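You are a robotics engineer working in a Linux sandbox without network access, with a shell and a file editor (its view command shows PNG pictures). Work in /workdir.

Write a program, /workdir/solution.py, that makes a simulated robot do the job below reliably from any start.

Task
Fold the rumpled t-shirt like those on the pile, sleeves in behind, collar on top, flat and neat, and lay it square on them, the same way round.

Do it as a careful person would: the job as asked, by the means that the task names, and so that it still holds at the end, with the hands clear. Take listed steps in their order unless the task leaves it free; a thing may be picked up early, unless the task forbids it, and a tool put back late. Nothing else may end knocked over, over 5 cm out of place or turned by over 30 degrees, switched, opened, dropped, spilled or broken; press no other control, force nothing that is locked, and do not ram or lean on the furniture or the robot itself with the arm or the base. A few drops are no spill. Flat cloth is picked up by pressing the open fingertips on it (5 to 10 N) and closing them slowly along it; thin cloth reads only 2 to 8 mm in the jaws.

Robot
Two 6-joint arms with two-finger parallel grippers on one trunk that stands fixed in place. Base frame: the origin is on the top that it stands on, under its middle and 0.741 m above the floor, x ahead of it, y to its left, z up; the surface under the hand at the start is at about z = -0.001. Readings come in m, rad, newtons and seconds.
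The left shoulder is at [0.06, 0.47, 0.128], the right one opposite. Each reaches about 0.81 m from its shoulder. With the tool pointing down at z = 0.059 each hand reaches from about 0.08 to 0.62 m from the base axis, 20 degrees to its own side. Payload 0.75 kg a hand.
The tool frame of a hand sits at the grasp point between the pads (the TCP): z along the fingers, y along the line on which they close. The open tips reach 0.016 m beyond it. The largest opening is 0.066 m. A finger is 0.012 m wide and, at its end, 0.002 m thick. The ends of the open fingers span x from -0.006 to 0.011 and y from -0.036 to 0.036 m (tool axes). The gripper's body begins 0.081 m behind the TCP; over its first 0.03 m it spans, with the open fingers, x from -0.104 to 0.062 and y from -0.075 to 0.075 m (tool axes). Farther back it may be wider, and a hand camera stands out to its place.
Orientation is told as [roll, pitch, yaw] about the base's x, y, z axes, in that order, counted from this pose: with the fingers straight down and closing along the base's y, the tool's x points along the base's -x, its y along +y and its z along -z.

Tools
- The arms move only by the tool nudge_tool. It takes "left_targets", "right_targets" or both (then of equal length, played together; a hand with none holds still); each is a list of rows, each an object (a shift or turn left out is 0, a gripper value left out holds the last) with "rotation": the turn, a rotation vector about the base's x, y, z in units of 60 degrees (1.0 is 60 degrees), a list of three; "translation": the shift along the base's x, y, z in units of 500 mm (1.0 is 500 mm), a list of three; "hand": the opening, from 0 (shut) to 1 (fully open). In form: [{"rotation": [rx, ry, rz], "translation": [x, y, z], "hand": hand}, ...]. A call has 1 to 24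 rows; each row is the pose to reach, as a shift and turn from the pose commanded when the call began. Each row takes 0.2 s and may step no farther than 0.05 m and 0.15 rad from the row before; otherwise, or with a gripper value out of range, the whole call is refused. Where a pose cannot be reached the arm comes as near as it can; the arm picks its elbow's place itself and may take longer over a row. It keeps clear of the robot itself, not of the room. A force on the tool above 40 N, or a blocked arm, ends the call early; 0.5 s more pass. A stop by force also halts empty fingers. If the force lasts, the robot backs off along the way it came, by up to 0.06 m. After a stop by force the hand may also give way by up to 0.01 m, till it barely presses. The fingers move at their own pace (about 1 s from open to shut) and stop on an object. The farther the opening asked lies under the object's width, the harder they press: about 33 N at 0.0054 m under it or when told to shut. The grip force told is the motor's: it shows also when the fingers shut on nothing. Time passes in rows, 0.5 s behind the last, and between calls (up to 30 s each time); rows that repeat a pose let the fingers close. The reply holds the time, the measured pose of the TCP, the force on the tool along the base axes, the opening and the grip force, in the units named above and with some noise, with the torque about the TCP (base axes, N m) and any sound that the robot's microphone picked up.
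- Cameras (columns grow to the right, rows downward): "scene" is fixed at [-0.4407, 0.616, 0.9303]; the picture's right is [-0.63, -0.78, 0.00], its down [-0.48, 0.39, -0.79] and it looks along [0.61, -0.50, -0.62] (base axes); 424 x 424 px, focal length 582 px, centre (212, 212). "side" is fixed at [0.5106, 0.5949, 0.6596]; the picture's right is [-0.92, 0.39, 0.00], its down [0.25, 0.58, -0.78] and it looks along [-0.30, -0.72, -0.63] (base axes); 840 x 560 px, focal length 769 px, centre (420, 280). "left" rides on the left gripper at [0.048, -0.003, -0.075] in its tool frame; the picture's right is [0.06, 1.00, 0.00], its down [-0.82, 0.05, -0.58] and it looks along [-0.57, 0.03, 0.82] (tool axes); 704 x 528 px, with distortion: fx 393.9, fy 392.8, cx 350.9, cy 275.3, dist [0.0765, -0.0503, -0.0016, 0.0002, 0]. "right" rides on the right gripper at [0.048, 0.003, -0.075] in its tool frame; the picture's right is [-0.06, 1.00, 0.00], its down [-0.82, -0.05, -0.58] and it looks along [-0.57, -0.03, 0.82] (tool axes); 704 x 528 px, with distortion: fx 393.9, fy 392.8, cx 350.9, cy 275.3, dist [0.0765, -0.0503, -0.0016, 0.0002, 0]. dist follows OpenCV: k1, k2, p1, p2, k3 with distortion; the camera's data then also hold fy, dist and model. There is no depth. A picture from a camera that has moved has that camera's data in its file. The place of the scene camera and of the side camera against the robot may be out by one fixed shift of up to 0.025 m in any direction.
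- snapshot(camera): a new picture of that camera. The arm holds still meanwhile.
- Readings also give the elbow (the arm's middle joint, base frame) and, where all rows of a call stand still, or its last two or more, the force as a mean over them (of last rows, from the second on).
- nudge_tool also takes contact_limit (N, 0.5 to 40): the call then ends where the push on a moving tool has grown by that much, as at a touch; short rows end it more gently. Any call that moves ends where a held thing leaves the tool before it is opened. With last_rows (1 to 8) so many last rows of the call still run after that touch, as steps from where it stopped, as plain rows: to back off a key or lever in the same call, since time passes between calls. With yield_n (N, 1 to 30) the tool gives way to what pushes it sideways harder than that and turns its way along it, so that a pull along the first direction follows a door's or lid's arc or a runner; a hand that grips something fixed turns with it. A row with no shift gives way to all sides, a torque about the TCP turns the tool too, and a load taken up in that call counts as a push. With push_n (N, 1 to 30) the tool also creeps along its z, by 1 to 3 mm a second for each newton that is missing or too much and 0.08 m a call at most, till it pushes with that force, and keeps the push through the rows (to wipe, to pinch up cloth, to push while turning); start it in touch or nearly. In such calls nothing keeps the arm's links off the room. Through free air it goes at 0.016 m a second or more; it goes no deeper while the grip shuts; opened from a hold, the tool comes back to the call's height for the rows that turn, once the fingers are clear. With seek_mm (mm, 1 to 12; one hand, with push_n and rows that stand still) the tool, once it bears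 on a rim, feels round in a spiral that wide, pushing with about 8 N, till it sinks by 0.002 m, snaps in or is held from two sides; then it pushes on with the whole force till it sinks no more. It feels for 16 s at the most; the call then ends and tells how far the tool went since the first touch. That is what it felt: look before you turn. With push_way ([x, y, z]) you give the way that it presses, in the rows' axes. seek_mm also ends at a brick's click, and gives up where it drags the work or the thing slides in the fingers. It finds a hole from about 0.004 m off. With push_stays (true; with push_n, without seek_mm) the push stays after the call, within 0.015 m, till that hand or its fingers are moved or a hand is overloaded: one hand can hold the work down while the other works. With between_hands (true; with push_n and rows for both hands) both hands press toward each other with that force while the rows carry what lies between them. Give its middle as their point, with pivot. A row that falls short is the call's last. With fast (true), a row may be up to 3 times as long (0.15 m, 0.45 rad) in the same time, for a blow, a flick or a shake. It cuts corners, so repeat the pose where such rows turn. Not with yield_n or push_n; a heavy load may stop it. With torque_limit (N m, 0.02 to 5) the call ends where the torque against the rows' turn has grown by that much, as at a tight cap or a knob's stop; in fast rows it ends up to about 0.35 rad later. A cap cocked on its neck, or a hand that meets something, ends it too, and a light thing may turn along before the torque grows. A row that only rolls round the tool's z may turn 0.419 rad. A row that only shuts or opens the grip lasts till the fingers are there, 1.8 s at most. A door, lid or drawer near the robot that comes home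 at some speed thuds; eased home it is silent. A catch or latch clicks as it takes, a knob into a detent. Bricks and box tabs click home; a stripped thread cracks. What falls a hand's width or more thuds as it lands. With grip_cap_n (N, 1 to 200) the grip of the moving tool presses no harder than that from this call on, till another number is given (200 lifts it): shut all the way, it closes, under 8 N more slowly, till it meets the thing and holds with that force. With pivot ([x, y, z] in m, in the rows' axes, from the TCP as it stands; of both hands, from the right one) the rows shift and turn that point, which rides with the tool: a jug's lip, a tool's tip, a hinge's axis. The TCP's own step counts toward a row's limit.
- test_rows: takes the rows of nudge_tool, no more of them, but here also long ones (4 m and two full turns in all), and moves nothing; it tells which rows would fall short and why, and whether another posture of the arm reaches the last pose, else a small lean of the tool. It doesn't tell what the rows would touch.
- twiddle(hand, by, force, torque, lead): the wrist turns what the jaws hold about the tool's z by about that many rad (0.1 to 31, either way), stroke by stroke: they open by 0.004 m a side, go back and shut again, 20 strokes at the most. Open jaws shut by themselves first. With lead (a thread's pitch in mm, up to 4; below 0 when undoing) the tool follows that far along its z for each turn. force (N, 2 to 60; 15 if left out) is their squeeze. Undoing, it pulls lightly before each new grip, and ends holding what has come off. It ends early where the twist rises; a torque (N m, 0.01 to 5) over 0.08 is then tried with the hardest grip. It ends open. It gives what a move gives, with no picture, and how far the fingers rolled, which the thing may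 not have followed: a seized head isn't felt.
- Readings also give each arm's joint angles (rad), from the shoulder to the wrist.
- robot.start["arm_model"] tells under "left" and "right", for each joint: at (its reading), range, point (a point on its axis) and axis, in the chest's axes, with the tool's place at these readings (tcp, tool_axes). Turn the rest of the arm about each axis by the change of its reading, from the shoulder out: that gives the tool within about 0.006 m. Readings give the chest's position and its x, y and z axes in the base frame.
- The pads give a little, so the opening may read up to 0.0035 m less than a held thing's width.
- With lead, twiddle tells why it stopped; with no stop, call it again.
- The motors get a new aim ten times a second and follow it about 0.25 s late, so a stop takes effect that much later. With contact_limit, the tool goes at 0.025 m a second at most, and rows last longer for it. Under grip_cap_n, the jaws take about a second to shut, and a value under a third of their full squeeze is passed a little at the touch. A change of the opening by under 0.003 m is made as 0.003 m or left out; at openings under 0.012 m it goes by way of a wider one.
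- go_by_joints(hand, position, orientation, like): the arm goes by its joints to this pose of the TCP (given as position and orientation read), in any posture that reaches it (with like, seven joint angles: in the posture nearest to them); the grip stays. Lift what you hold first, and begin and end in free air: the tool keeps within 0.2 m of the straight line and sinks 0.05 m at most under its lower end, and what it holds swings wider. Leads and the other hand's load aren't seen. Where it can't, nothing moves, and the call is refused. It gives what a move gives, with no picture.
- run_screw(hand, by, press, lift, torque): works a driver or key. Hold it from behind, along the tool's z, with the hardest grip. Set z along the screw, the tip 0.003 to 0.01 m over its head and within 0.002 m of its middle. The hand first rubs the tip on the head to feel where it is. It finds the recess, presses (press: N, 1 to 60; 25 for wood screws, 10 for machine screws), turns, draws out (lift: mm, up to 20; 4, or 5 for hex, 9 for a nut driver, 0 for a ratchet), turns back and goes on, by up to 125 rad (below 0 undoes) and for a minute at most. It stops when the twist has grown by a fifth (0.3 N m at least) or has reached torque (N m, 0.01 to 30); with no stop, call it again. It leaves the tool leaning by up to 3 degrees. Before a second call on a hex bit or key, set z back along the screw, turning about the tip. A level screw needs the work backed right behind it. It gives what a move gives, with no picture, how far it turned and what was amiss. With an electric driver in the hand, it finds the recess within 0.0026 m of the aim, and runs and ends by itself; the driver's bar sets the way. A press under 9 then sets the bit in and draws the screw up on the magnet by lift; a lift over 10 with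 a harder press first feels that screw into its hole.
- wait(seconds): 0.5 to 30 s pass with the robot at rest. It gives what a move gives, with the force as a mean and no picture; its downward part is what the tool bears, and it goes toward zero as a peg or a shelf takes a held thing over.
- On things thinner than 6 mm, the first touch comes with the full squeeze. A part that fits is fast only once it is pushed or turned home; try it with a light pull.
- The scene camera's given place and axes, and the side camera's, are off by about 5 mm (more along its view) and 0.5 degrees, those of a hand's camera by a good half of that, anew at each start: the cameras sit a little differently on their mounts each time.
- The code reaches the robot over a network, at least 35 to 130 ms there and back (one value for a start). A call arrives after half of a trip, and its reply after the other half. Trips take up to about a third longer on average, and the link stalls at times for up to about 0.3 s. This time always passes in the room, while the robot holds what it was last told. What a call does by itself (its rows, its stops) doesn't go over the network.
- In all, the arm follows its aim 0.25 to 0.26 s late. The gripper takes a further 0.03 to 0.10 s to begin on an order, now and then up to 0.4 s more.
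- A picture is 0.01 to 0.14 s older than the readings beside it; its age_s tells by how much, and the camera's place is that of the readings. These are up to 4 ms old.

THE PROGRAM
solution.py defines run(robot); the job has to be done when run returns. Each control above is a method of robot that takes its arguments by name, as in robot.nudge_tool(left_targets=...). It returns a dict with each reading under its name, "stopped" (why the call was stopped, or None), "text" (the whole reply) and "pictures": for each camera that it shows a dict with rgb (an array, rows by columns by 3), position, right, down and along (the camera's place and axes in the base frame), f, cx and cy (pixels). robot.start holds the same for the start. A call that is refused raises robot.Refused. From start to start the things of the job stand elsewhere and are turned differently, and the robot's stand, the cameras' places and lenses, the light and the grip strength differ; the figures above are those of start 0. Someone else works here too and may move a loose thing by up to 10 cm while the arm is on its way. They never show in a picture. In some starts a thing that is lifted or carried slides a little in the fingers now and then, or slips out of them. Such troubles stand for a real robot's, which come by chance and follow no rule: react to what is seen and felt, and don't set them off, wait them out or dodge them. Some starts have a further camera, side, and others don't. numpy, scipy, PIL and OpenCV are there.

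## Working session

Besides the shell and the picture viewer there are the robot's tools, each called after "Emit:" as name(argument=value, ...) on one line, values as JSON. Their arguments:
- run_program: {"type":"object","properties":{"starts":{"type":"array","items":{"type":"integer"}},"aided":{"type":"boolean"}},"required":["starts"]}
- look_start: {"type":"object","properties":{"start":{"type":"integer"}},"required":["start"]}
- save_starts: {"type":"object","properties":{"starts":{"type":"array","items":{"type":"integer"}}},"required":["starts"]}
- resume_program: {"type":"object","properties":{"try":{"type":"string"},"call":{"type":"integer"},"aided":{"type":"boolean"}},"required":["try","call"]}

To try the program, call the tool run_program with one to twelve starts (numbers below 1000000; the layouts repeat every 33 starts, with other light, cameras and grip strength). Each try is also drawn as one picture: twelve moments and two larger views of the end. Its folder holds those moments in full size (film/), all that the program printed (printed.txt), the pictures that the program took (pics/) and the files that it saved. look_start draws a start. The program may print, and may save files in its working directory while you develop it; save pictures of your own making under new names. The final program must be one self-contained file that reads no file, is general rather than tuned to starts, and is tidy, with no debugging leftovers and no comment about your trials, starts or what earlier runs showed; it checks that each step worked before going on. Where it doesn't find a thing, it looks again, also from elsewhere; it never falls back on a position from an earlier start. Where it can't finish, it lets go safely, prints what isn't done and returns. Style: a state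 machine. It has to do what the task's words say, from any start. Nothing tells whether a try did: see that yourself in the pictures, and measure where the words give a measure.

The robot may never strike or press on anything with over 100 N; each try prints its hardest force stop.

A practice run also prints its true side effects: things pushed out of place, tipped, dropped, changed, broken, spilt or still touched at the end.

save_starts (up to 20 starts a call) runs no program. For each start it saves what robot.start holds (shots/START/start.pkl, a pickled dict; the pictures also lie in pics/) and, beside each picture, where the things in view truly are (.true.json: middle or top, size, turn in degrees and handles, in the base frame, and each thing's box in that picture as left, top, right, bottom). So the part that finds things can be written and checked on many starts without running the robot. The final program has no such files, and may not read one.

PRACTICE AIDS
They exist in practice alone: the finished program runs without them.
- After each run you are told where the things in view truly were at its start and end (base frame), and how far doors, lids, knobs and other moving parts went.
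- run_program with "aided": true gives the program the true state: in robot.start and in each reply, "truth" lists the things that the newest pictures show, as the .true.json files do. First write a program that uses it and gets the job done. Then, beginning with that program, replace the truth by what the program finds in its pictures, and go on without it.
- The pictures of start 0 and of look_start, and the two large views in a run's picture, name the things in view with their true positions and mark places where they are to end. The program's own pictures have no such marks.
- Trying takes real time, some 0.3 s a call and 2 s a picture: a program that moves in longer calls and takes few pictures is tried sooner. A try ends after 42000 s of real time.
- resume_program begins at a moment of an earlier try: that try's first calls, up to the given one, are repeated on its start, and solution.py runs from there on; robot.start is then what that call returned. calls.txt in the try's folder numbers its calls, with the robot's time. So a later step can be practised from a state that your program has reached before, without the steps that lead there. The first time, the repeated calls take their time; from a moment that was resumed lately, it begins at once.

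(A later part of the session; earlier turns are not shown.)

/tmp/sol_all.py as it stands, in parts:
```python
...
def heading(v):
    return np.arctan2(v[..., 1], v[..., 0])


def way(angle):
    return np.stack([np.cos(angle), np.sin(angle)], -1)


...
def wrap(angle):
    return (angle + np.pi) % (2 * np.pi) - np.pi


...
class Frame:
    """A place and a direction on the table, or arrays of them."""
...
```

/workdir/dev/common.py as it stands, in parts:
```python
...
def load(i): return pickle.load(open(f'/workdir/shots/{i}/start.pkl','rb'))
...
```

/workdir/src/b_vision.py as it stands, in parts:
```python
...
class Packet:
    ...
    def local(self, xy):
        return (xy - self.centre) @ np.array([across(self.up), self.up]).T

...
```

```bash
cd /workdir/dev && cat lg.sh && ./lg.sh 058 5 6 8 10 12 15
```

```text
#!/bin/bash
# lg.sh run starts...
r=$1; shift
for s in "$@"; do echo "=== $s"; grep -v "STATE judge\|STATE inspect\|hover\|pinch \[\|STATE recover\|STATE find_things" /workdir/runs/${r}_start$s/log.txt | cut -c1-190 | sed 's/array//g; s/np.float64//g; s/True/T/g; s/False/F/g; s/, //g; s/STATE //' | grep -v "^\[.*\] \(cal\|pile\) " | awk '/ plan /{print $1,$2,$4; next} /MARK/{print "MARK"$4, $2; next} {print}' | tr '\n' ' ' | sed 's/\[[0-9]* c[0-9]*\] //g; s/MARK/\nM/g; s/ 0\./ ./g; s/\[0\./[./g'; echo; done
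=== 5

M1 c63] match 61 10 .2 .007 F [FFFF] hang .9 pinch 0 [.0024] 
M2 c84] match 132 37 .46 .0 T [TFTF] spread .59 pinch 0 [.00240.0024] 
M3 c108] match 169 55 .6 .006 F [TTTF] spread .48 pinch 0 [.00310.0024] 
M4 c132] match 203 79 .7 .007 F [TTTT] halve 1.33 pinch 2 [.00310.0031] 
M5 c157] half [.324 .222 .221] [.206 .131] [-0.175  .116] tug .04 pinch 1 [.0034] 
M6 c178] half [.327 .22  .219] [.212 .118] [-0.212  .123] tug .03 pinch 0 [.0037] 
M7 c197] half [.327 .22  .218] [.211 .12 ] [-0.215  .13 ] tug .06 pinch 0 [.0031] 
M8 c216] half [.327 .219 .219] [.21  .125] [-0.215  .133] tug .04 pinch 0 [.0037] 
M9 c235] half [.327 .22  .219] [.21  .125] [-0.217  .133] relay 1.32 pinch 0 [.00370.0034] 
M10 c258] half [.327 .229 .231] [.211 .133] [-0.207  .135] tug .02 pinch 0 [.0037] 
M11 c277] half [.326 .226 .229] [.211 .131] [-0.21   .136] tug .02 pinch 0 [.0044] 
M12 c296] half [.327 .227 .227] [.21  .132] [-0.207  .135] tug .07 pinch 0 [.0041] 
M13 c315] half [.327 .226 .229] [.218 .134] [-0.206  .135] tug .02 pinch 0 [.0041] 
M14 c334] half [.327 .226 .228] [.216 .133] [-0.207  .135] relay 1.34 pinch 0 [.00340.0031] 
M15 c357] half [.327 .231 .233] [.212 .135] [-0.206  .137] tug .06 pinch 0 [.0037] 
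M16 c376] half [.327 .227 .23 ] [.212 .135] [-0.208  .136] tug .02 pinch 0 [.0041] 
M17 c395] half [.327 .226 .23 ] [.211 .134] [-0.209  .135] tug .14 pinch 0 [.0037] 
M18 c414] half [.327 .226 .23 ] [.214 .127] [-0.208  .136] tug .02 pinch 0 [.0041] 
M19 c433] half [.327 .227 .23 ] [.213 .132] [-0.208  .135] relay start_over hang .93 pinch 0 [.0041] 
=== 6

M1 c62] match 62 11 .2 .005 F [FFFF] hang .89 pinch 0 [.0022] 
M2 c83] match 124 38 .44 .0 T [TFFF] spread .56 pinch 0 [.00270.0024] 
M3 c107] match 179 75 .6 .002 F [TTTF] spread .45 pinch 0 [.00280.0028] 
M4 c131] match 230 96 .72 .001 F [TTTT] halve 1.4 pinch 2 [.00340.0032] 
M5 c157] half [.325 .218 .216] [.216 .097] [-0.187  .079] tug .03 pinch 1 [.0027] 
M6 c179] half [.326 .216 .212] [.241 .103] [-0.207  .083] tug .04 pinch 0 [.0031] 
M7 c199] half [.324 .216 .211] [.24  .107] [-0.233  .09 ] fold_side .08 pinch 0 [.0045] 
M8 c219] sides [.245 .213] [.163 .189 .2   .145 .121] [.126 .129 .13  .129 .127] fold_side .68 pinch 1 [.0031] 
M9 c240] sides [.154 .208] [.08  .08  .08  .078 .076] [.08  .083 .083 .08  .08 ] stack 3.26 pinch 0 [.00810.0071] check_pile 
M10 c272] 
=== 8

M1 c64] match 59 10 .21 .003 F [FFFF] hang .86 pinch 0 [.0023] 
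M2 c85] match 120 10 .46 .0 T [FTFF] spread .4 pinch 0 [.00310.0024] 
M3 c109] match 227 147 .73 .024 T [TTTF] straighten .52 pinch 0 [.00250.0023] 
M4 c133] match 273 230 .75 .008 T [TTTT] halve 1.11 pinch 2 [.00290.003] 
M5 c159] half [.324 .223 .224] [.225 .1  ] [-0.191  .121] tug .01 pinch 0 [.0026] 
M6 c179] half [.326 .22  .221] [.242 .105] [-0.246  .108] fold_side .44 pinch 0 [.0024] 
M7 c199] sides [.252 .219] [.126 .183 .204 .17  .125] [.128 .129 .126 .126 .121] fold_side .74 pinch 0 [.0024] 
M8 c221] sides [.17  .216] [.085 .085 .083 .077 .074] [.085 .087 .087 .085 .08 ] stack 2.69 pinch 0 [.00670.0072] check_pile 
M9 c253] 
=== 10

M1 c62] match 60 8 .21 .005 F [FFFF] hang 1.42 pinch 0 [.0] TROUBLE a pinch caught no cloth 
M2 c80] match 59 4 .21 .006 F [FFFF] hang 1.35 pinch 0 [.0] TROUBLE a pinch caught no cloth 
M3 c98] match 60 2 .21 .006 F [FFFF] hang .95 pinch 0 [.0048] 
M4 c123] match 96 14 .3 .006 F [FTFT] spread 3.0 pinch 0 [.00120.0] TROUBLE a pinch caught no cloth 
M5 c144] match 101 21 .31 .005 F [FTFT] spread 2.39 pinch 0 [.00180.0021] 
M6 c173] match 191 90 .51 .0 T [TFTF] spread 1.35 pinch 0 [.00210.0023] 
M7 c196] match 250 130 .63 .0 T [TTTF] straighten inf hang .95 pinch 0 [.0023] 
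M8 c217] match 108 5 .34 .0 T [TTFF] hang_by_lowest 1.1 pinch 1 [.0021] 
M9 c241] match 130 12 .46 .023 T [TFFF] spread .92 pinch 0 [.00230.0023] 
M10 c264] match 207 107 .72 .024 T [TTTF] straighten 1.07 pinch 0 [.00230.0021] 
M11 c287] match 243 175 .73 .012 T [TTTT] halve 1.89 pinch 2 [.0030.0025] 
M12 c312] half [.324 .221 .22 ] [.231 .11 ] [-0.19   .108] tug .04 pinch 0 [.0032] 
M13 c331] half [.322 .221 .212] [.239 .113] [-0.235  .104] fold_side .05 pinch 1 [.0025] 
M14 c352] sides [.242 .214] [.123 .125 .122 .122 .119] [.123 .182 .194 .116 .107] fold_side .03 pinch 1 [.0023] 
M15 c373] sides [.163 .212] [.084 .084 .083 .082 .08 ] [.083 .086 .085 .084 .086] stack 3.37 pinch 0 [.00760.0085] check_pile 
M16 c405] 
=== 12

M1 c63] match 60 9 .2 .006 F [FFFF] hang 1.63 pinch 1 [.0025] 
M2 c86] match 145 31 .39 .006 T [TTFT] spread 1.61 pinch 1 [.00340.0028] 
M3 c111] match 198 111 .68 .021 T [TTTF] straighten 1.74 pinch 1 [.00280.002] 
M4 c137] match 267 242 .71 .005 T [TTTT] halve 1.9 pinch 2 [.00310.0034] 
M5 c162] half [.325 .23  .221] [.203 .117] [-0.193  .131] tug .13 pinch 0 [.0034] 
M6 c181] half [.325 .227 .231] [.208 .119] [-0.247  .121] tug .21 pinch 0 [.0028] 
M7 c200] half [.324 .228 .229] [.229 .106] [-0.249  .12 ] tug .13 pinch 1 [.0028] 
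M8 c221] half [.325 .226 .231] [.236 .105] [-0.249  .122] fold_side .14 pinch 0 [.0036] 
M9 c240] sides [.237 .23 ] [.12  .121 .118 .114 .112] [.12  .181 .206 .186 .135] fold_side .04 pinch 0 [.0028] 
M10 c259] sides [.167 .227] [.086 .087 .087 .083 .083] [.085 .084 .082 .079 .076] stack 2.22 pinch 0 [.00760.0076] check_pile 
M11 c291] 
=== 15

M1 c61] match 62 8 .2 .004 F [FFFF] hang .92 pinch 0 [.0024] 
M2 c82] match 150 43 .39 .015 T [TTFT] spread 1.61 pinch 1 [.00240.0022] 
M3 c110] match 255 199 .74 .005 T [TTTT] halve 1.77 pinch 1 [.00330.0055] 
M4 c135] half [.319 .218 .222] [.227 .126] [-0.196  .114] tug .06 pinch 1 [.0022] 
M5 c156] half [.321 .214 .22 ] [.242 .108] [-0.237  .113] fold_side .08 pinch 1 [.0024] 
M6 c177] sides [.236 .216] [.119 .12  .119 .118 .115] [.119 .178 .202 .149 .119] fold_side .03 pinch 1 [.0022] 
M7 c198] sides [.176 .214] [.089 .091 .09  .089 .086] [.089 .088 .085 .082 .079] stack .64 pinch 0 [.00440.0068] check_pile 
M8 c230] 
```

```bash
cd /workdir/dev && ./lg.sh 058 19 25 26 29 31 2; cat hm.py
```

```text
=== 19

M1 c61] match 60 8 .2 .004 F [FFFF] hang .94 pinch 0 [.0022] 
M2 c82] match 148 44 .4 .015 T [TTFT] spread 1.19 pinch 0 [.00250.0024] 
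M3 c108] match 306 320 .81 .001 T [TTTT] halve 1.85 pinch 1 [.00340.0038] 
M4 c134] half [.32  .226 .22 ] [.22  .099] [-0.198  .099] tug .01 pinch 0 [.0029] 
M5 c154] half [.32  .223 .22 ] [.223 .095] [-0.233  .102] tug .02 pinch 0 [.0036] 
M6 c174] half [.322 .225 .219] [.236 .111] [-0.249  .095] fold_side .11 pinch 0 [.0034] 
M7 c194] sides [.24  .221] [.12  .179 .198 .166 .131] [.122 .123 .123 .12  .119] fold_side .83 pinch 0 [.0024] 
M8 c215] sides [.158 .22 ] [.081 .079 .076 .072 .069] [.082 .085 .087 .087 .086] stack 4.5 pinch 0 [.00780.0069] check_pile 
M9 c248] 
=== 25

M1 c61] match 59 8 .21 .002 F [FFFF] hang .94 pinch 0 [.0024] 
M2 c82] match 171 51 .47 .013 T [TTFF] spread 1.7 pinch 0 [.00240.0024] 
M3 c108] match 273 237 .8 .002 T [TTTT] halve 1.4 pinch 2 [.00320.0032] 
M4 c133] half [.323 .22  .203] [.205 .104] [-0.203  .104] relay 1.52 pinch 0 [.00360.0036] 
M5 c156] half [.324 .223 .228] [.191 .109] [-0.22   .093] tug .03 pinch 0 [.0028] 
M6 c175] half [.323 .221 .225] [.203 .11 ] [-0.215  .093] tug .03 pinch 0 [.0032] 
M7 c194] half [.323 .22  .227] [.199 .107] [-0.245  .121] tug .02 pinch 1 [.0028] 
M8 c215] half [.322 .221 .226] [.206 .105] [-0.241  .119] tug .02 pinch 0 [.0028] 
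M9 c234] half [.323 .22  .225] [.206 .108] [-0.242  .118] relay 1.48 pinch 0 [.00320.0036] 
M10 c257] half [.323 .228 .232] [.192 .117] [-0.193  .136] tug .05 pinch 1 [.004] 
M11 c278] half [.32  .226 .23 ] [.215 .102] [-0.196  .121] tug .02 pinch 0 [.0028] 
M12 c297] half [.322 .223 .231] [.22  .103] [-0.228  .107] tug .15 pinch 0 [.0036] 
M13 c316] half [.323 .224 .231] [.231 .097] [-0.237  .111] fold_side .12 pinch 0 [.0032] 
M14 c335] sides [.236 .225] [.119 .122 .122 .12  .117] [.12  .178 .195 .171 .128] fold_side .14 pinch 1 [.0032] 
M15 c357] sides [.166 .224] [.085 .089 .09  .089 .087] [.084 .083 .08  .075 .071] stack 1.7 pinch 0 [.00680.0076] check_pile 
M16 c392] 
=== 26

M1 c64] match 59 9 .2 .004 F [FFFF] hang .84 pinch 0 [.0022] 
M2 c85] match 99 6 .45 .0 F [TFTF] spread .51 pinch 0 [.00250.0029] 
M3 c109] match 306 315 .84 .003 T [TTTT] halve 5.39 pinch 0 [.00580.0032] 
M4 c133] half [.328 .226 .216] [.222 .104] [-0.198  .119] tug .02 pinch 0 [.0022] 
M5 c153] half [.328 .225 .219] [.237 .107] [-0.247  .113] fold_side .24 pinch 0 [.0025] 
M6 c173] sides [.25  .222] [.125 .179 .201 .176 .128] [.127 .129 .129 .126 .124] fold_side .82 pinch 0 [.0025] 
M7 c195] sides [.166 .218] [.083 .082 .078 .075 .072] [.086 .089 .088 .088 .087] stack inf start_over hang .96 pinch 1 [.0011] TROUBLE the cloth slippedor an arm was stopped 
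M8 c242] match 92 2 .35 .001 F [FFTF] hang .94 pinch 0 [.0022] 
M9 c263] match 99 7 .33 .005 F [FFFT] hang_by_lowest 1.06 pinch 0 [.0032] 
M10 c285] match 105 15 .38 .001 F [TTFF] spread .5 pinch 0 [.00180.0029] 
M11 c309] match 105 5 .44 .003 F [TFFT] spread .39 pinch 0 [.00290.0029] 
M12 c333] match 153 6 .59 .001 F [TFTF] spread .36 pinch 0 [.00220.0029] 
M13 c357] match 114 21 .36 .002 F [FTFT] hang 1.33 pinch 0 [.0025] 
M14 c378] match 115 19 .38 .004 F [TTFF] hang_by_lowest 1.19 pinch 0 [.0029] 
M15 c399] match 101 9 .44 .024 F [TTFF] spread .44 pinch 0 [.00290.0022] 
M16 c423] match 218 131 .76 .003 F [TTTF] spread .34 pinch 1 [.00220.0029] 
M17 c449] match 207 80 .73 .005 F [TTTT] halve 5.39 pinch 1 [.00360.0058] 
M18 c475] half [.316 .228 .234] [.194 .114] [-0.222  .11 ] tug .01 pinch 0 [.0025] 
M19 c495] half [.322 .224 .233] [.233 .128] [-0.245  .13 ] tug .07 pinch 0 [.0025] 
=== 29

M1 c61] match 59 8 .2 .005 F [FFFF] hang 1.03 pinch 0 [.0022] 
M2 c82] match 159 37 .44 .02 T [TTFF] spread 2.35 pinch 0 [.00250.0025] 
M3 c105] match 223 67 .71 .003 T [TTTT] halve 1.35 pinch 2 [.00340.0034] 
M4 c130] half [.322 .225 .214] [.193 .104] [-0.187  .113] tug .3 pinch 1 [.0026] 
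M5 c151] half [.325 .224 .21 ] [.216 .098] [-0.235  .108] tug .87 pinch 0 [.0023] 
M6 c170] half [.324 .222 .21 ] [.222 .101] [-0.238  .104] tug relay 2.05 pinch 0 [.0040.0026] 
M7 c193] half [.323 .228 .231] [.198 .113] [-0.202  .104] tug .37 pinch 0 [.0034] 
M8 c212] half [.324 .225 .229] [.232 .103] [-0.2    .124] tug .02 pinch 0 [.0023] 
M9 c231] half [.324 .222 .228] [.228 .103] [-0.221  .103] tug .76 pinch 0 [.0] TROUBLE a pinch caught no cloth 
M10 c249] half [.324 .223 .229] [.228 .102] [-0.222  .104] tug .8 pinch 0 [.0] TROUBLE a pinch caught no cloth 
M11 c267] half [.323 .222 .229] [.226 .106] [-0.222  .104] tug .8 pinch 0 [.0] TROUBLE a pinch caught no cloth 
M12 c285] half [.323 .223 .229] [.228 .102] [-0.222  .104] tug .8 pinch 0 [.0] TROUBLE a pinch caught no cloth 
M13 c303] half [.324 .222 .229] [.227 .106] [-0.222  .104] tug .8 pinch 0 [.0] TROUBLE a pinch caught no cloth 
M14 c321] half [.324 .222 .229] [.227 .106] [-0.222  .104] tug .79 pinch 0 [.0] TROUBLE a pinch caught no cloth 
M15 c339] half [.323 .223 .229] [.228 .104] [-0.225  .105] tug .85 pinch 0 [.0] TROUBLE a pinch caught no cloth 
M16 c357] half [.324 .222 .229] [.227 .108] [-0.222  .104] tug .8 pinch 0 [.0] TROUBLE a pinch caught no cloth 
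M17 c375] half [.324 .223 .229] [.228 .103] [-0.222  .104] tug .78 pinch 0 [.0] TROUBLE a pinch caught no cloth 
M18 c393] half [.324 .222 .229] [.228 .104] [-0.222  .106] tug .74 pinch 0 [.0] TROUBLE a pinch caught no cloth 
M19 c411] half [.324 .222 .229] [.228 .104] [-0.222  .106] tug .74 pinch 0 [.0] TROUBLE a pinch caught no cloth 
=== 31

M1 c61] match 59 9 .2 .005 F [FFFF] hang 1.05 pinch 0 [.0022] 
M2 c79] match 131 43 .42 .021 T [TTFF] spread 2.36 pinch 0 [.00240.0019] 
M3 c102] match 255 190 .76 .004 T [TTTT] halve 3.93 pinch 2 [.00340.0029] 
M4 c127] half [.322 .222 .222] [.234 .136] [-0.19   .118] tug .08 pinch 0 [.0024] 
M5 c146] half [.327 .226 .219] [.236 .129] [-0.258  .102] fold_side .08 pinch 1 [.0031] 
M6 c167] sides [.243 .228] [.122 .12  .114 .107 .103] [.17  .209 .211 .155 .117] fold_side .05 pinch 1 [.0022] 
M7 c188] sides [.174 .226] [.088 .087 .083 .078 .073] [.088 .089 .086 .08  .077] stack .57 pinch 0 [.0070.0067] check_pile 
M8 c224] 
=== 2

M1 c63] match 61 7 .2 .006 F [FFFF] hang 1.1 pinch 0 [.0021] 
M2 c84] match 152 36 .41 .018 T [TTFT] spread 9.99 pinch 0 [.00230.0022] 
M3 c109] match 102 4 .51 .0 T [FFTF] spread hang 2.98 TROUBLE the shirt has been moved 
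M4 c124] match 116 11 .5 .0 T [FFTF] spread hang 3.02 pinch 0 [.002] 
M5 c146] match 87 3 .28 .011 T [FFFF] hang_by_lowest 2.77 pinch 0 [.0] TROUBLE a pinch caught no cloth 
M6 c164] match 100 10 .28 .001 T [FFFF] hang_by_lowest 2.68 pinch 0 [.002] 
M7 c186] match 109 4 .32 .0 T [FFFF] spread hang 2.19 pinch 0 [.0023] 
M8 c212] match 115 8 .34 .0 T [TFFF] hang_by_lowest 2.24 pinch 0 [.0] TROUBLE a pinch caught no cloth 
M9 c232] match 111 4 .34 .0 T [TFFF] hang_by_lowest 2.67 pinch 0 [.0261] TROUBLE the cloth slippedor an arm was stopped 
M10 c269] match 109 3 .34 .0 T [TFFF] hang 2.65 pinch 0 [.0] TROUBLE a pinch caught no cloth 
M11 c289] match 112 3 .34 .0 T [TFFF] hang 2.66 pinch 0 [.0] TROUBLE a pinch caught no cloth 
M12 c309] match 112 3 .34 .0 T [TFFF] hang 2.28 pinch 0 [.0] TROUBLE a pinch caught no cloth 
M13 c327] match 109 6 .32 .005 T [FFFF] hang 2.39 pinch 0 [.0] TROUBLE a pinch caught no cloth 
M14 c347] match 102 4 .32 .0 T [FFFT] hang 2.18 pinch 0 [.0032] 
M15 c373] match 120 5 .37 .0 T [FFFF] hang_by_lowest 2.26 pinch 0 [.0] TROUBLE a pinch caught no cloth 
M16 c393] match 115 4 .37 .0 T [FTFF] hang_by_lowest 2.7 pinch 0 [.0] TROUBLE a pinch caught no cloth 
M17 c413] match 117 3 .36 .0 T [FFFF] hang_by_lowest 2.68 pinch 0 [.0] TROUBLE a pinch caught no cloth 
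M18 c433] match 120 9 .36 .0 T [FTFF] hang_by_lowest 2.73 pinch 0 [.0009] TROUBLE the cloth slippedor an arm was stopped 
M19 c468] match 54 3 .16 .001 T [FTFF] hang 2.25 pinch 1 [.0] TROUBLE a pinch caught no cloth 
from off import *
# hm.py cols files : height maps by plane sweep, in the pile's frame (or packet's)
def sweep(V,g,zs,win=5):
    best=[];cols=[]
    for z in zs:
        ims=[];ws=[];cs=[]
        for v in V:
            rgb,free=v.from_above(g,z); a=np.log(rgb.astype('f4').sum(2)+20); a=cv2.GaussianBlur(a,(0,0),0.8)-cv2.GaussianBlur(a,(0,0),4)
            a/=np.sqrt(cv2.GaussianBlur(a*a,(0,0),4))+0.004; ims.append(a); ws.append(grow(free,-6).astype('f4')); cs.append(rgb/v.table_colour())
        ims=np.array(ims);ws=np.array(ws);n=ws.sum(0);s=(ims*ws).sum(0);q=(ims*ims*ws).sum(0)
        best.append(cv2.GaussianBlur(s*s-q,(0,0),win)/(cv2.GaussianBlur(n*(n-1),(0,0),win)+0.5)); cols.append((np.array(cs)*ws[...,None]).sum(0)/(n[...,None]+1e-6))
    B=ndimage.gaussian_filter1d(np.array(best),1,axis=0); B=B+np.array([cv2.GaussianBlur(b,(0,0),12) for b in B])
    k=cv2.medianBlur(B.argmax(0).astype('u1'),9); return zs[k],np.take_along_axis(np.array(cols),k[None,...,None].astype(int),0)[0]
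class RG(Grid):
    def __init__(s,c,up,half,step): Grid.__init__(s,(-half,-half*0.85),(half,half*0.85),step); s.f=Frame(c,up)
    def points(s): p=Grid.points(s); return s.f(p[...,1],p[...,0])
    def px(s,p): u,v=s.f.local(np.array(p[:2])); return px(s,(v,u))
if __name__=='__main__':
  A=[];B=[]
  for f in sys.argv[2:]:
    E,V,st=loadst(f); P=E.room.pile; g=RG(P.centre,P.up,0.15,0.001); z0=0.03
    if st['tag']!='end':
        F=Folded(Sight(V,E.room,0.012),st['job']['memory']['collar_way']); g=RG(F.frame(0,0.11),F.frame.up,0.15,0.001); z0=0
    H,C=sweep(V,g,E.room.table+np.arange(0,z0+0.07,0.002))
    im=np.clip(C*220,0,255).astype('u1').copy(); h=cv2.applyColorMap(np.clip((H-E.room.table-z0)/0.07*255,0,255).astype('u1'),cv2.COLORMAP_TURBO)[...,::-1].copy()
    for i in (im,h):
        cv2.rectangle(i,px(g,(0.1145,0.0945)),px(g,(-0.1145,-0.0945)),(0,0,0))
    if st['truth']: cv2.polylines(im,[np.array([g.px(p) for p in st['truth']['corners']])],True,(0,0,255))
    A.append(label(im,f.split('runs/')[-1].replace('_start',' s')[:-4]+' %d'%(st['truth']['top_z']*1e3-E.room.table*1e3 if st['truth'] else 0)));B.append(h)
  tile(A+B,int(sys.argv[1]))
```

```bash
cd /workdir/dev && R=../runs/058_start; python3 hm.py 4 ${R}6/st10.pkl ${R}8/st09.pkl ${R}10/st16.pkl ${R}12/st11.pkl ${R}15/st08.pkl ${R}19/st09.pkl ${R}25/st16.pkl ${R}31/st08.pkl && cat off.py && python3 -c "
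import pickle; print(pickle.load(open('${R}6/st10.pkl','rb'))['truth'])"
```

```text
import os,sys,pickle,glob,json
os.environ['OFFLINE']='1'
src=''.join(open(f).read() for f in ['/workdir/src/dev.py']+sorted(glob.glob('/workdir/src/[a-z]_*.py')))
open('/tmp/sol_all.py','w').write(src); exec(compile(src,'/tmp/sol_all.py','exec'))
def mkviews(raw,arms=None,cal=True):
    arms=arms or (Arm('left',1),Arm('right',-1)); out=[]
    for p,n,q,off,mount in raw:
        a=arms[n=='right']; a.joints=q
        if cal: a.offsets,a.mount=off,mount
        p=dict(p); p['rgb']=cv2.imdecode(p['rgb'],1); out.append(View(p,a,q))
    return arms,out
def tile(ims,cols,path='/workdir/pics/m.png',scale=1):
    h=max(i.shape[0] for i in ims); w=max(i.shape[1] for i in ims)
    ims=[np.pad(i if i.ndim==3 else np.dstack([i]*3),((0,h-i.shape[0]+2),(0,w-i.shape[1]+2),(0,0))) for i in ims]
    ims+=[ims[0]*0]*(-len(ims)%cols)
    im=np.vstack([np.hstack(ims[r:r+cols]) for r in range(0,len(ims),cols)])
    if scale!=1: im=cv2.resize(im,None,fx=scale,fy=scale,interpolation=cv2.INTER_AREA)
    cv2.imwrite(path,np.ascontiguousarray(im[...,::-1]))
def label(im,t):
    im=np.ascontiguousarray(im); cv2.putText(im,str(t),(3,14),0,0.5,(0,0,0),3); cv2.putText(im,str(t),(3,14),0,0.5,(255,255,0),1); return im
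def loadst(f,cls=None):
    st=pickle.load(open(f,'rb'))
    class R: start=st['reply']
    E=(cls or Eyes)(R); V=DEV.restore(E,st); return E,V,st
def px(g,p): return tuple(np.round(g.cell(np.asarray(p)[:2])[::-1]).astype(int).tolist())
def draw_truth(im,g,ts):
    if ts:
        for i,k in zip('CDABN',ts['own_corners']+[ts['neck']]): cv2.circle(im,px(g,k),2,(0,0,255),-1); cv2.putText(im,i,px(g,k),0,0.45,(0,0,160))
def layouts():
    out={}
    for s,(d,T) in pickle.load(open('/workdir/dev/layouts.pkl','rb')).items():
        r=Room(); r.__dict__.update(d)
        if d['pile']: r.pile=Packet.__new__(Packet); r.pile.__dict__.update(d['pile'])
        out[s]=(r,T)
    return out
def draw_room(r,g):
    P=g.points(); im=np.full(g.shape+(3,),235,'u1'); im[r.on_table(P)<0]=(150,120,90)
    for n,o in r.walls: im[P@n>o]=(60,60,60)
    im[r.off_plates(P)<0]=(150,150,190); im[norm(P)<0.05]=0
    for s in (1,-1): im[norm(P-[0.06,0.47*s])<0.09]=(70,70,110)
    if r.pile: im[r.pile.outside(P)<0]=(200,60,60); cv2.line(im,px(g,r.pile.centre),px(g,r.pile.centre+0.1*r.pile.up),(255,255,255),2)
    return im
def use(*names):
    for n in names: exec(open(f'/workdir/dev/{n}.py').read(),globals())
sys.tracebacklimit=-2
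def draw_sight(S,E,T=None,half=0.3,n=300,M=None):
    c=(S.cloth.max(0)+S.cloth.min(0))/2; g=Grid(c-half,c+half,2*half/n); im=np.clip(Mosaic(S.views,g,E.room.table+S.height).colour*220,0,255).astype('u1')
    if M: cv2.polylines(im,[np.array([px(g,p) for p in M.frame(*OUTLINE.T)])],True,(0,150,0))
    for p in S.outline[::4]: cv2.circle(im,px(g,p),0,(0,0,0))
    for k in S.corners:
        if k.angle<140: cv2.putText(im,'%d'%k.angle,tuple(np.add(px(g,k.tip-0.03*k.inward),(-10,4)).tolist()),0,0.35,(0,0,0))
    if M:
        for k in M.sleeves:
            if k: cv2.circle(im,px(g,k.tip),5,(0,200,0))
    draw_truth(im,g,T); return im,g
{'name': 'red t-shirt', 'centre': [0.078, -0.216, 0.056], 'corners': [[-0.034, -0.14, 0.055], [-0.007, -0.298, 0.061], [0.187, -0.295, 0.054], [0.169, -0.125, 0.045]], 'top_z': 0.082, 'own_corners': [[0.16, -0.186, 0.047], [0.18, -0.252, 0.051], [0.071, -0.27, 0.045], [0.058, -0.209, 0.042]], 'lies_open': 0.27, 'neck': [0.194, -0.216, 0.051]}
```

View /workdir/pics/m.png

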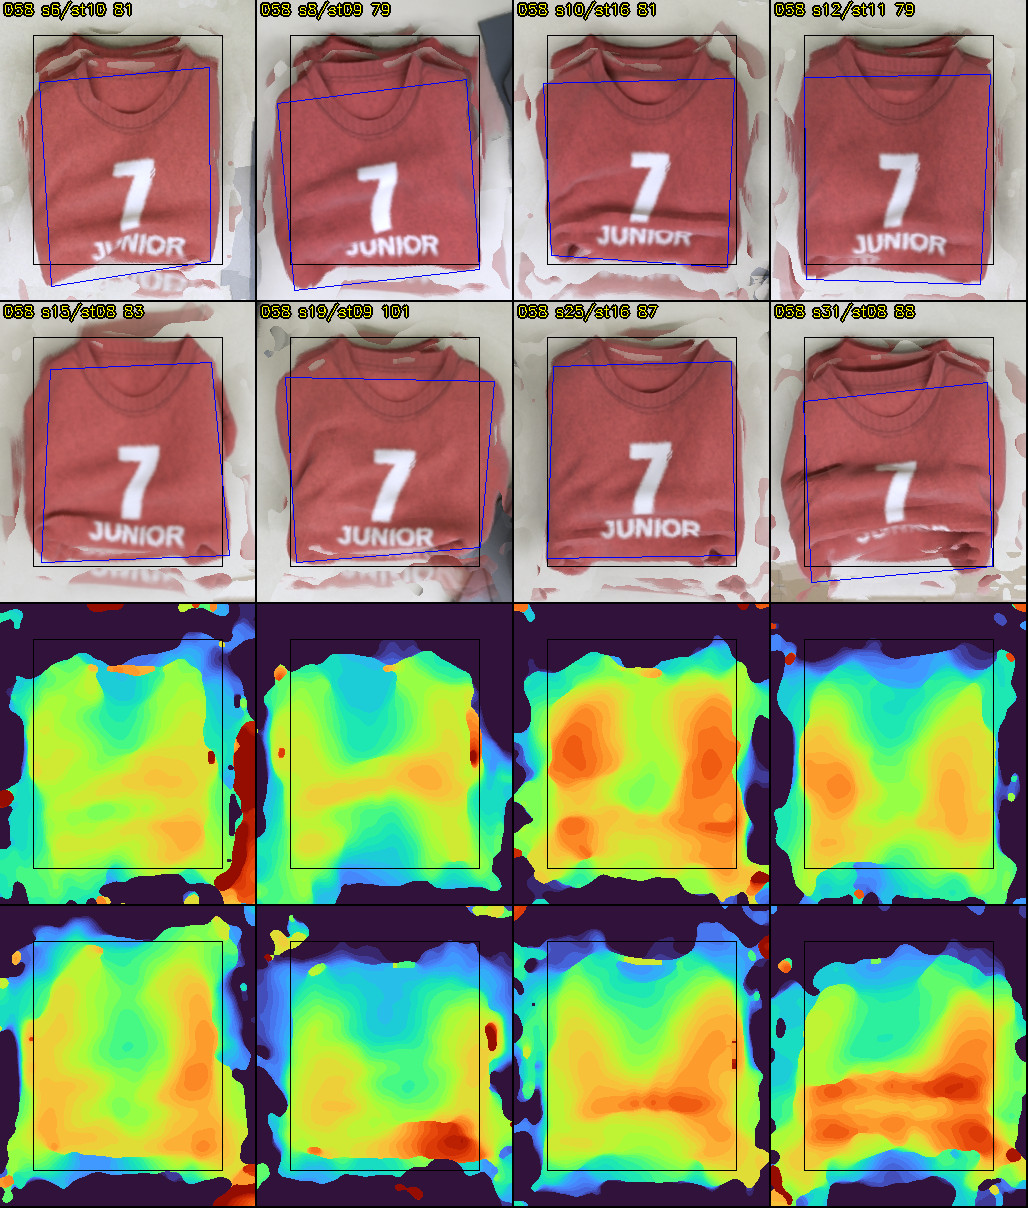

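```bash
cd /workdir/dev && cat > ev.py <<'EOF'
from off import *
# ev.py run starts : truth corners of the laid shirt in the frame of the true pile (mean of both shirts)
run=sys.argv[1]
for s in sys.argv[2:]:
    fs=sorted(glob.glob(f'/workdir/runs/{run}_start{s}/st*.pkl')) if s.isdigit() else sorted(glob.glob(f'/workdir/runs/{s}/st*.pkl'))
    st=pickle.load(open(fs[-1],'rb'))
    if st['tag']!='end' or not st['truth']: continue
    n=int(fs[-1].split('_start')[1].split('/')[0].split('_')[0])%33
    T={}
    for f in glob.glob(f'/workdir/shots/{n}/pics/*.true.json'):
        d=json.load(open(f)); d=d if isinstance(d,list) else d.get('things',d)
        for t in d:
            if t['name'].startswith('folded'): T[round(t['centre'][2],2)]=t
    P=st['room']['pile']; c,up=P['centre'],P['up']; tag='seen'
    if len(T)==2:
        lo,hi=[T[k] for k in sorted(T)]
        if run=='v': print(hi)
        ang=[v for k,v in hi.items() if 'turn' in k or 'yaw' in k][0]
        u2=way(np.radians(ang+90)); F=Frame(np.array(hi['centre'][:2]),u2); tag='est-top %s %.0f low-top %s'%(np.round(F.local(c)*1e3),np.degrees(wrap(heading(up)-heading(u2))),np.round(F.local(np.array(lo['centre'][:2]))*1e3))
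    else: F=Frame(c,up)
    t=st['truth']; C=F.local(np.array(t['corners'])[:,:2]); C=C[np.lexsort((C[:,0],C[:,1]>0))]
    print(s,'corners',np.round(C*1e3).astype(int).tolist(),'neck',np.round(F.local(np.array(t['neck'][:2]))*1e3),'mid',np.round(F.local(np.array(t['centre'][:2]))*1e3),'top',round((t['top_z']-st['room']['table'])*1e3),tag)
EOF
python3 ev.py 058 6 8 10 12 15 19 25 31; python3 -c "
import json,glob
for f in glob.glob('/workdir/shots/6/pics/*scene*.true.json'): print(open(f).read()[:2500])"; sed -n '/^class Packet/,$p' ../src/b_vision.py
```

```text
6 corners [[-78, -115], [81, -136], [-82, 79], [89, 67]] neck [-3. 89.] mid [  1. -27.] top 81 est-top [ 2. -2.] -1 low-top [ 9. 13.]
8 corners [[-91, -116], [95, -135], [-80, 75], [110, 52]] neck [21. 88.] mid [ 10. -30.] top 79 est-top [3. 4.] -1 low-top [ 0. 10.]
10 corners [[-87, -118], [90, -107], [-93, 71], [98, 65]] neck [-9. 89.] mid [ -3. -24.] top 82 est-top [-1. -2.] 0 low-top [2. 7.]
12 corners [[-80, -132], [93, -128], [-89, 78], [97, 74]] neck [-2. 90.] mid [  3. -33.] top 79 est-top [2. 2.] 0 low-top [ 6. 11.]
15 corners [[-100, -100], [88, -105], [-83, 93], [77, 87]] neck [ -8. 109.] mid [ -1. -14.] top 83 est-top [1. 4.] -0 low-top [-2. 10.]
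19 corners [[-95, -95], [89, -110], [-110, 71], [100, 75]] neck [-12.  95.] mid [ -9. -21.] top 101 seen
25 corners [[-91, -105], [97, -106], [-90, 89], [88, 86]] neck [-10. 101.] mid [ -2. -17.] top 87 est-top [ 1. -1.] -1 low-top [-1. 11.]
31 corners [[-94, -114], [88, -130], [-89, 70], [96, 51]] neck [11. 77.] mid [ -1. -35.] top 88 seen
{"time_s": 0.0, "things": [{"name": "red t-shirt", "centre": [0.157, 0.155, 0.021], "corners": [[0.045, 0.148, 0.014], [0.151, 0.06, 0.016], [0.266, 0.176, 0.01], [0.112, 0.276, 0.005]], "top_z": 0.064, "own_corners": [[0.104, 0.136, 0.002], [0.161, 0.16, 0.001], [0.184, 0.09, 0.0], [0.123, 0.273, 0.001]], "lies_open": 0.22, "neck": [0.206, 0.186, 0.001], "box": [81, 268, 187, 351]}, {"name": "folded red t-shirt", "centre": [0.105, -0.216, 0.03], "size": [0.189, 0.229, 0.021], "yaw": -88.0, "tilt": 0, "foot_top_z": [0.02, 0.041], "box": [264, 256, 377, 340]}, {"name": "folded red t-shirt", "centre": [0.118, -0.207, 0.009], "size": [0.189, 0.229, 0.021], "yaw": -90.0, "tilt": 0, "foot_top_z": [-0.003, 0.022], "box": [261, 272, 369, 344]}]}
class Packet:
    """A folded shirt seen from above: a rectangle whose `up` points to the collar."""

    def __init__(self, mask, printed, grid, top, roughly_up=None):
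        self.top = top
        line = outline_of(mask, grid)
        _, sides, angle = cv2.minAreaRect(line.astype(np.float32))
        up = way(np.radians(angle + 90 * (sides[1] > sides[0])))
        if roughly_up is not None:
            up = max((up, -up, across(up), -across(up)), key=lambda axis: axis @ roughly_up)
        for _ in range(2):
            u, v = line @ across(up), line @ up
            middle = abs(v - (v.max() + v.min()) / 2) < 0.36 * np.ptp(v)
            flanks = [middle & (s * (u - u.mean()) > 0) for s in (-1, 1)]
            up = unit(up + np.mean([np.polyfit(v[k], u[k], 1)[0] for k in flanks]) * across(up))
        self.print_area = printed.sum() * grid.step ** 2
        if roughly_up is None and printed.any() and (grid.points()[printed].mean(0) - grid.points()[mask].mean(0)) @ up > 0:
            up = -up
        u, v = line @ across(up), line @ up
        low, high = np.percentile(np.c_[u, v], [2, 98], axis=0)
        self.up, self.size = up, high - low + grid.step
        self.centre = (low + high) / 2 @ np.array([across(up), up])
        self.fill = mask.sum() * grid.step ** 2 / self.size.prod()

    def local(self, xy):
        return (xy - self.centre) @ np.array([across(self.up), self.up]).T

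    def outside(self, xy):
        """Distance from the rectangle, below zero within it."""
        excess = abs(self.local(xy)) - self.size / 2
        return norm(np.maximum(excess, 0)) + np.minimum(excess.max(-1), 0)


def find_pile(views, top, before=None):
    """The most rectangular patch of cloth at this height, near the pile as seen `before`; or None."""
    grid = Grid((-0.25, -0.56), (0.64, 0.56), 0.002)
    red = Mosaic(views, grid, top - 0.008).red
    solid = np.any([ndimage.binary_fill_holes(grow(grow(blob, 10), -10)) for blob in blobs(red)] + [red], 0)
    found = []
    for core in blobs(grow(solid, -0.045 / grid.step)):
        mask = blobs(grow(grow(solid & grow(core, 0.066 / grid.step), -3), 3))[0]
        found.append(Packet(mask, grow(mask, -4) & ~red, grid, top))
    DEV.log('pile', [(p.centre, p.size, round(p.fill, 2), round(p.print_area * 1e4)) for p in found])  #DEV
    found = [packet for packet in found if packet.fill > 0.8 and packet.size.min() > 0.12
             and (before is None or norm(packet.centre - before.centre) < 0.13)]
    return max(found, key=lambda packet: packet.fill, default=None)
```

```bash
cd /workdir/dev && R=../runs/058_start; cat show.py; python3 show.py 3 0.28 420 ${R}5/st04.pkl ${R}5/st05.pkl ${R}5/st09.pkl ${R}25/st05.pkl ${R}25/st09.pkl ${R}29/st10.pkl
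```

```text
from off import *
# show.py cols halfsize pixels files...
cols,half,n=int(sys.argv[1]),float(sys.argv[2]),int(sys.argv[3]); ims=[]
for f in sys.argv[4:]:
    E,V,st=loadst(f)
    if not V: continue
    g=Grid(*WORK_AREA,0.006); m=Mosaic(V,g,E.room.table); P=g.points(); k=m.red&(E.room.pile.outside(P)>0.03); k=blobs(k)[0] if k.any() else k
    h=0.004
    if k.sum()<200: c=E.room.pile.centre; h=0.05
    else: c=(P[k].max(0)+P[k].min(0))/2
    g=Grid(c-half,c+half,2*half/n); m=Mosaic(V,g,E.room.table+h); im=np.clip(m.colour*220,0,255).astype('u1'); draw_truth(im,g,st['truth'])
    ims.append(label(im,f.split('runs/')[-1].replace('_start',' s').replace('.pkl','')+' '+st['tag']))
tile(ims,cols)
```

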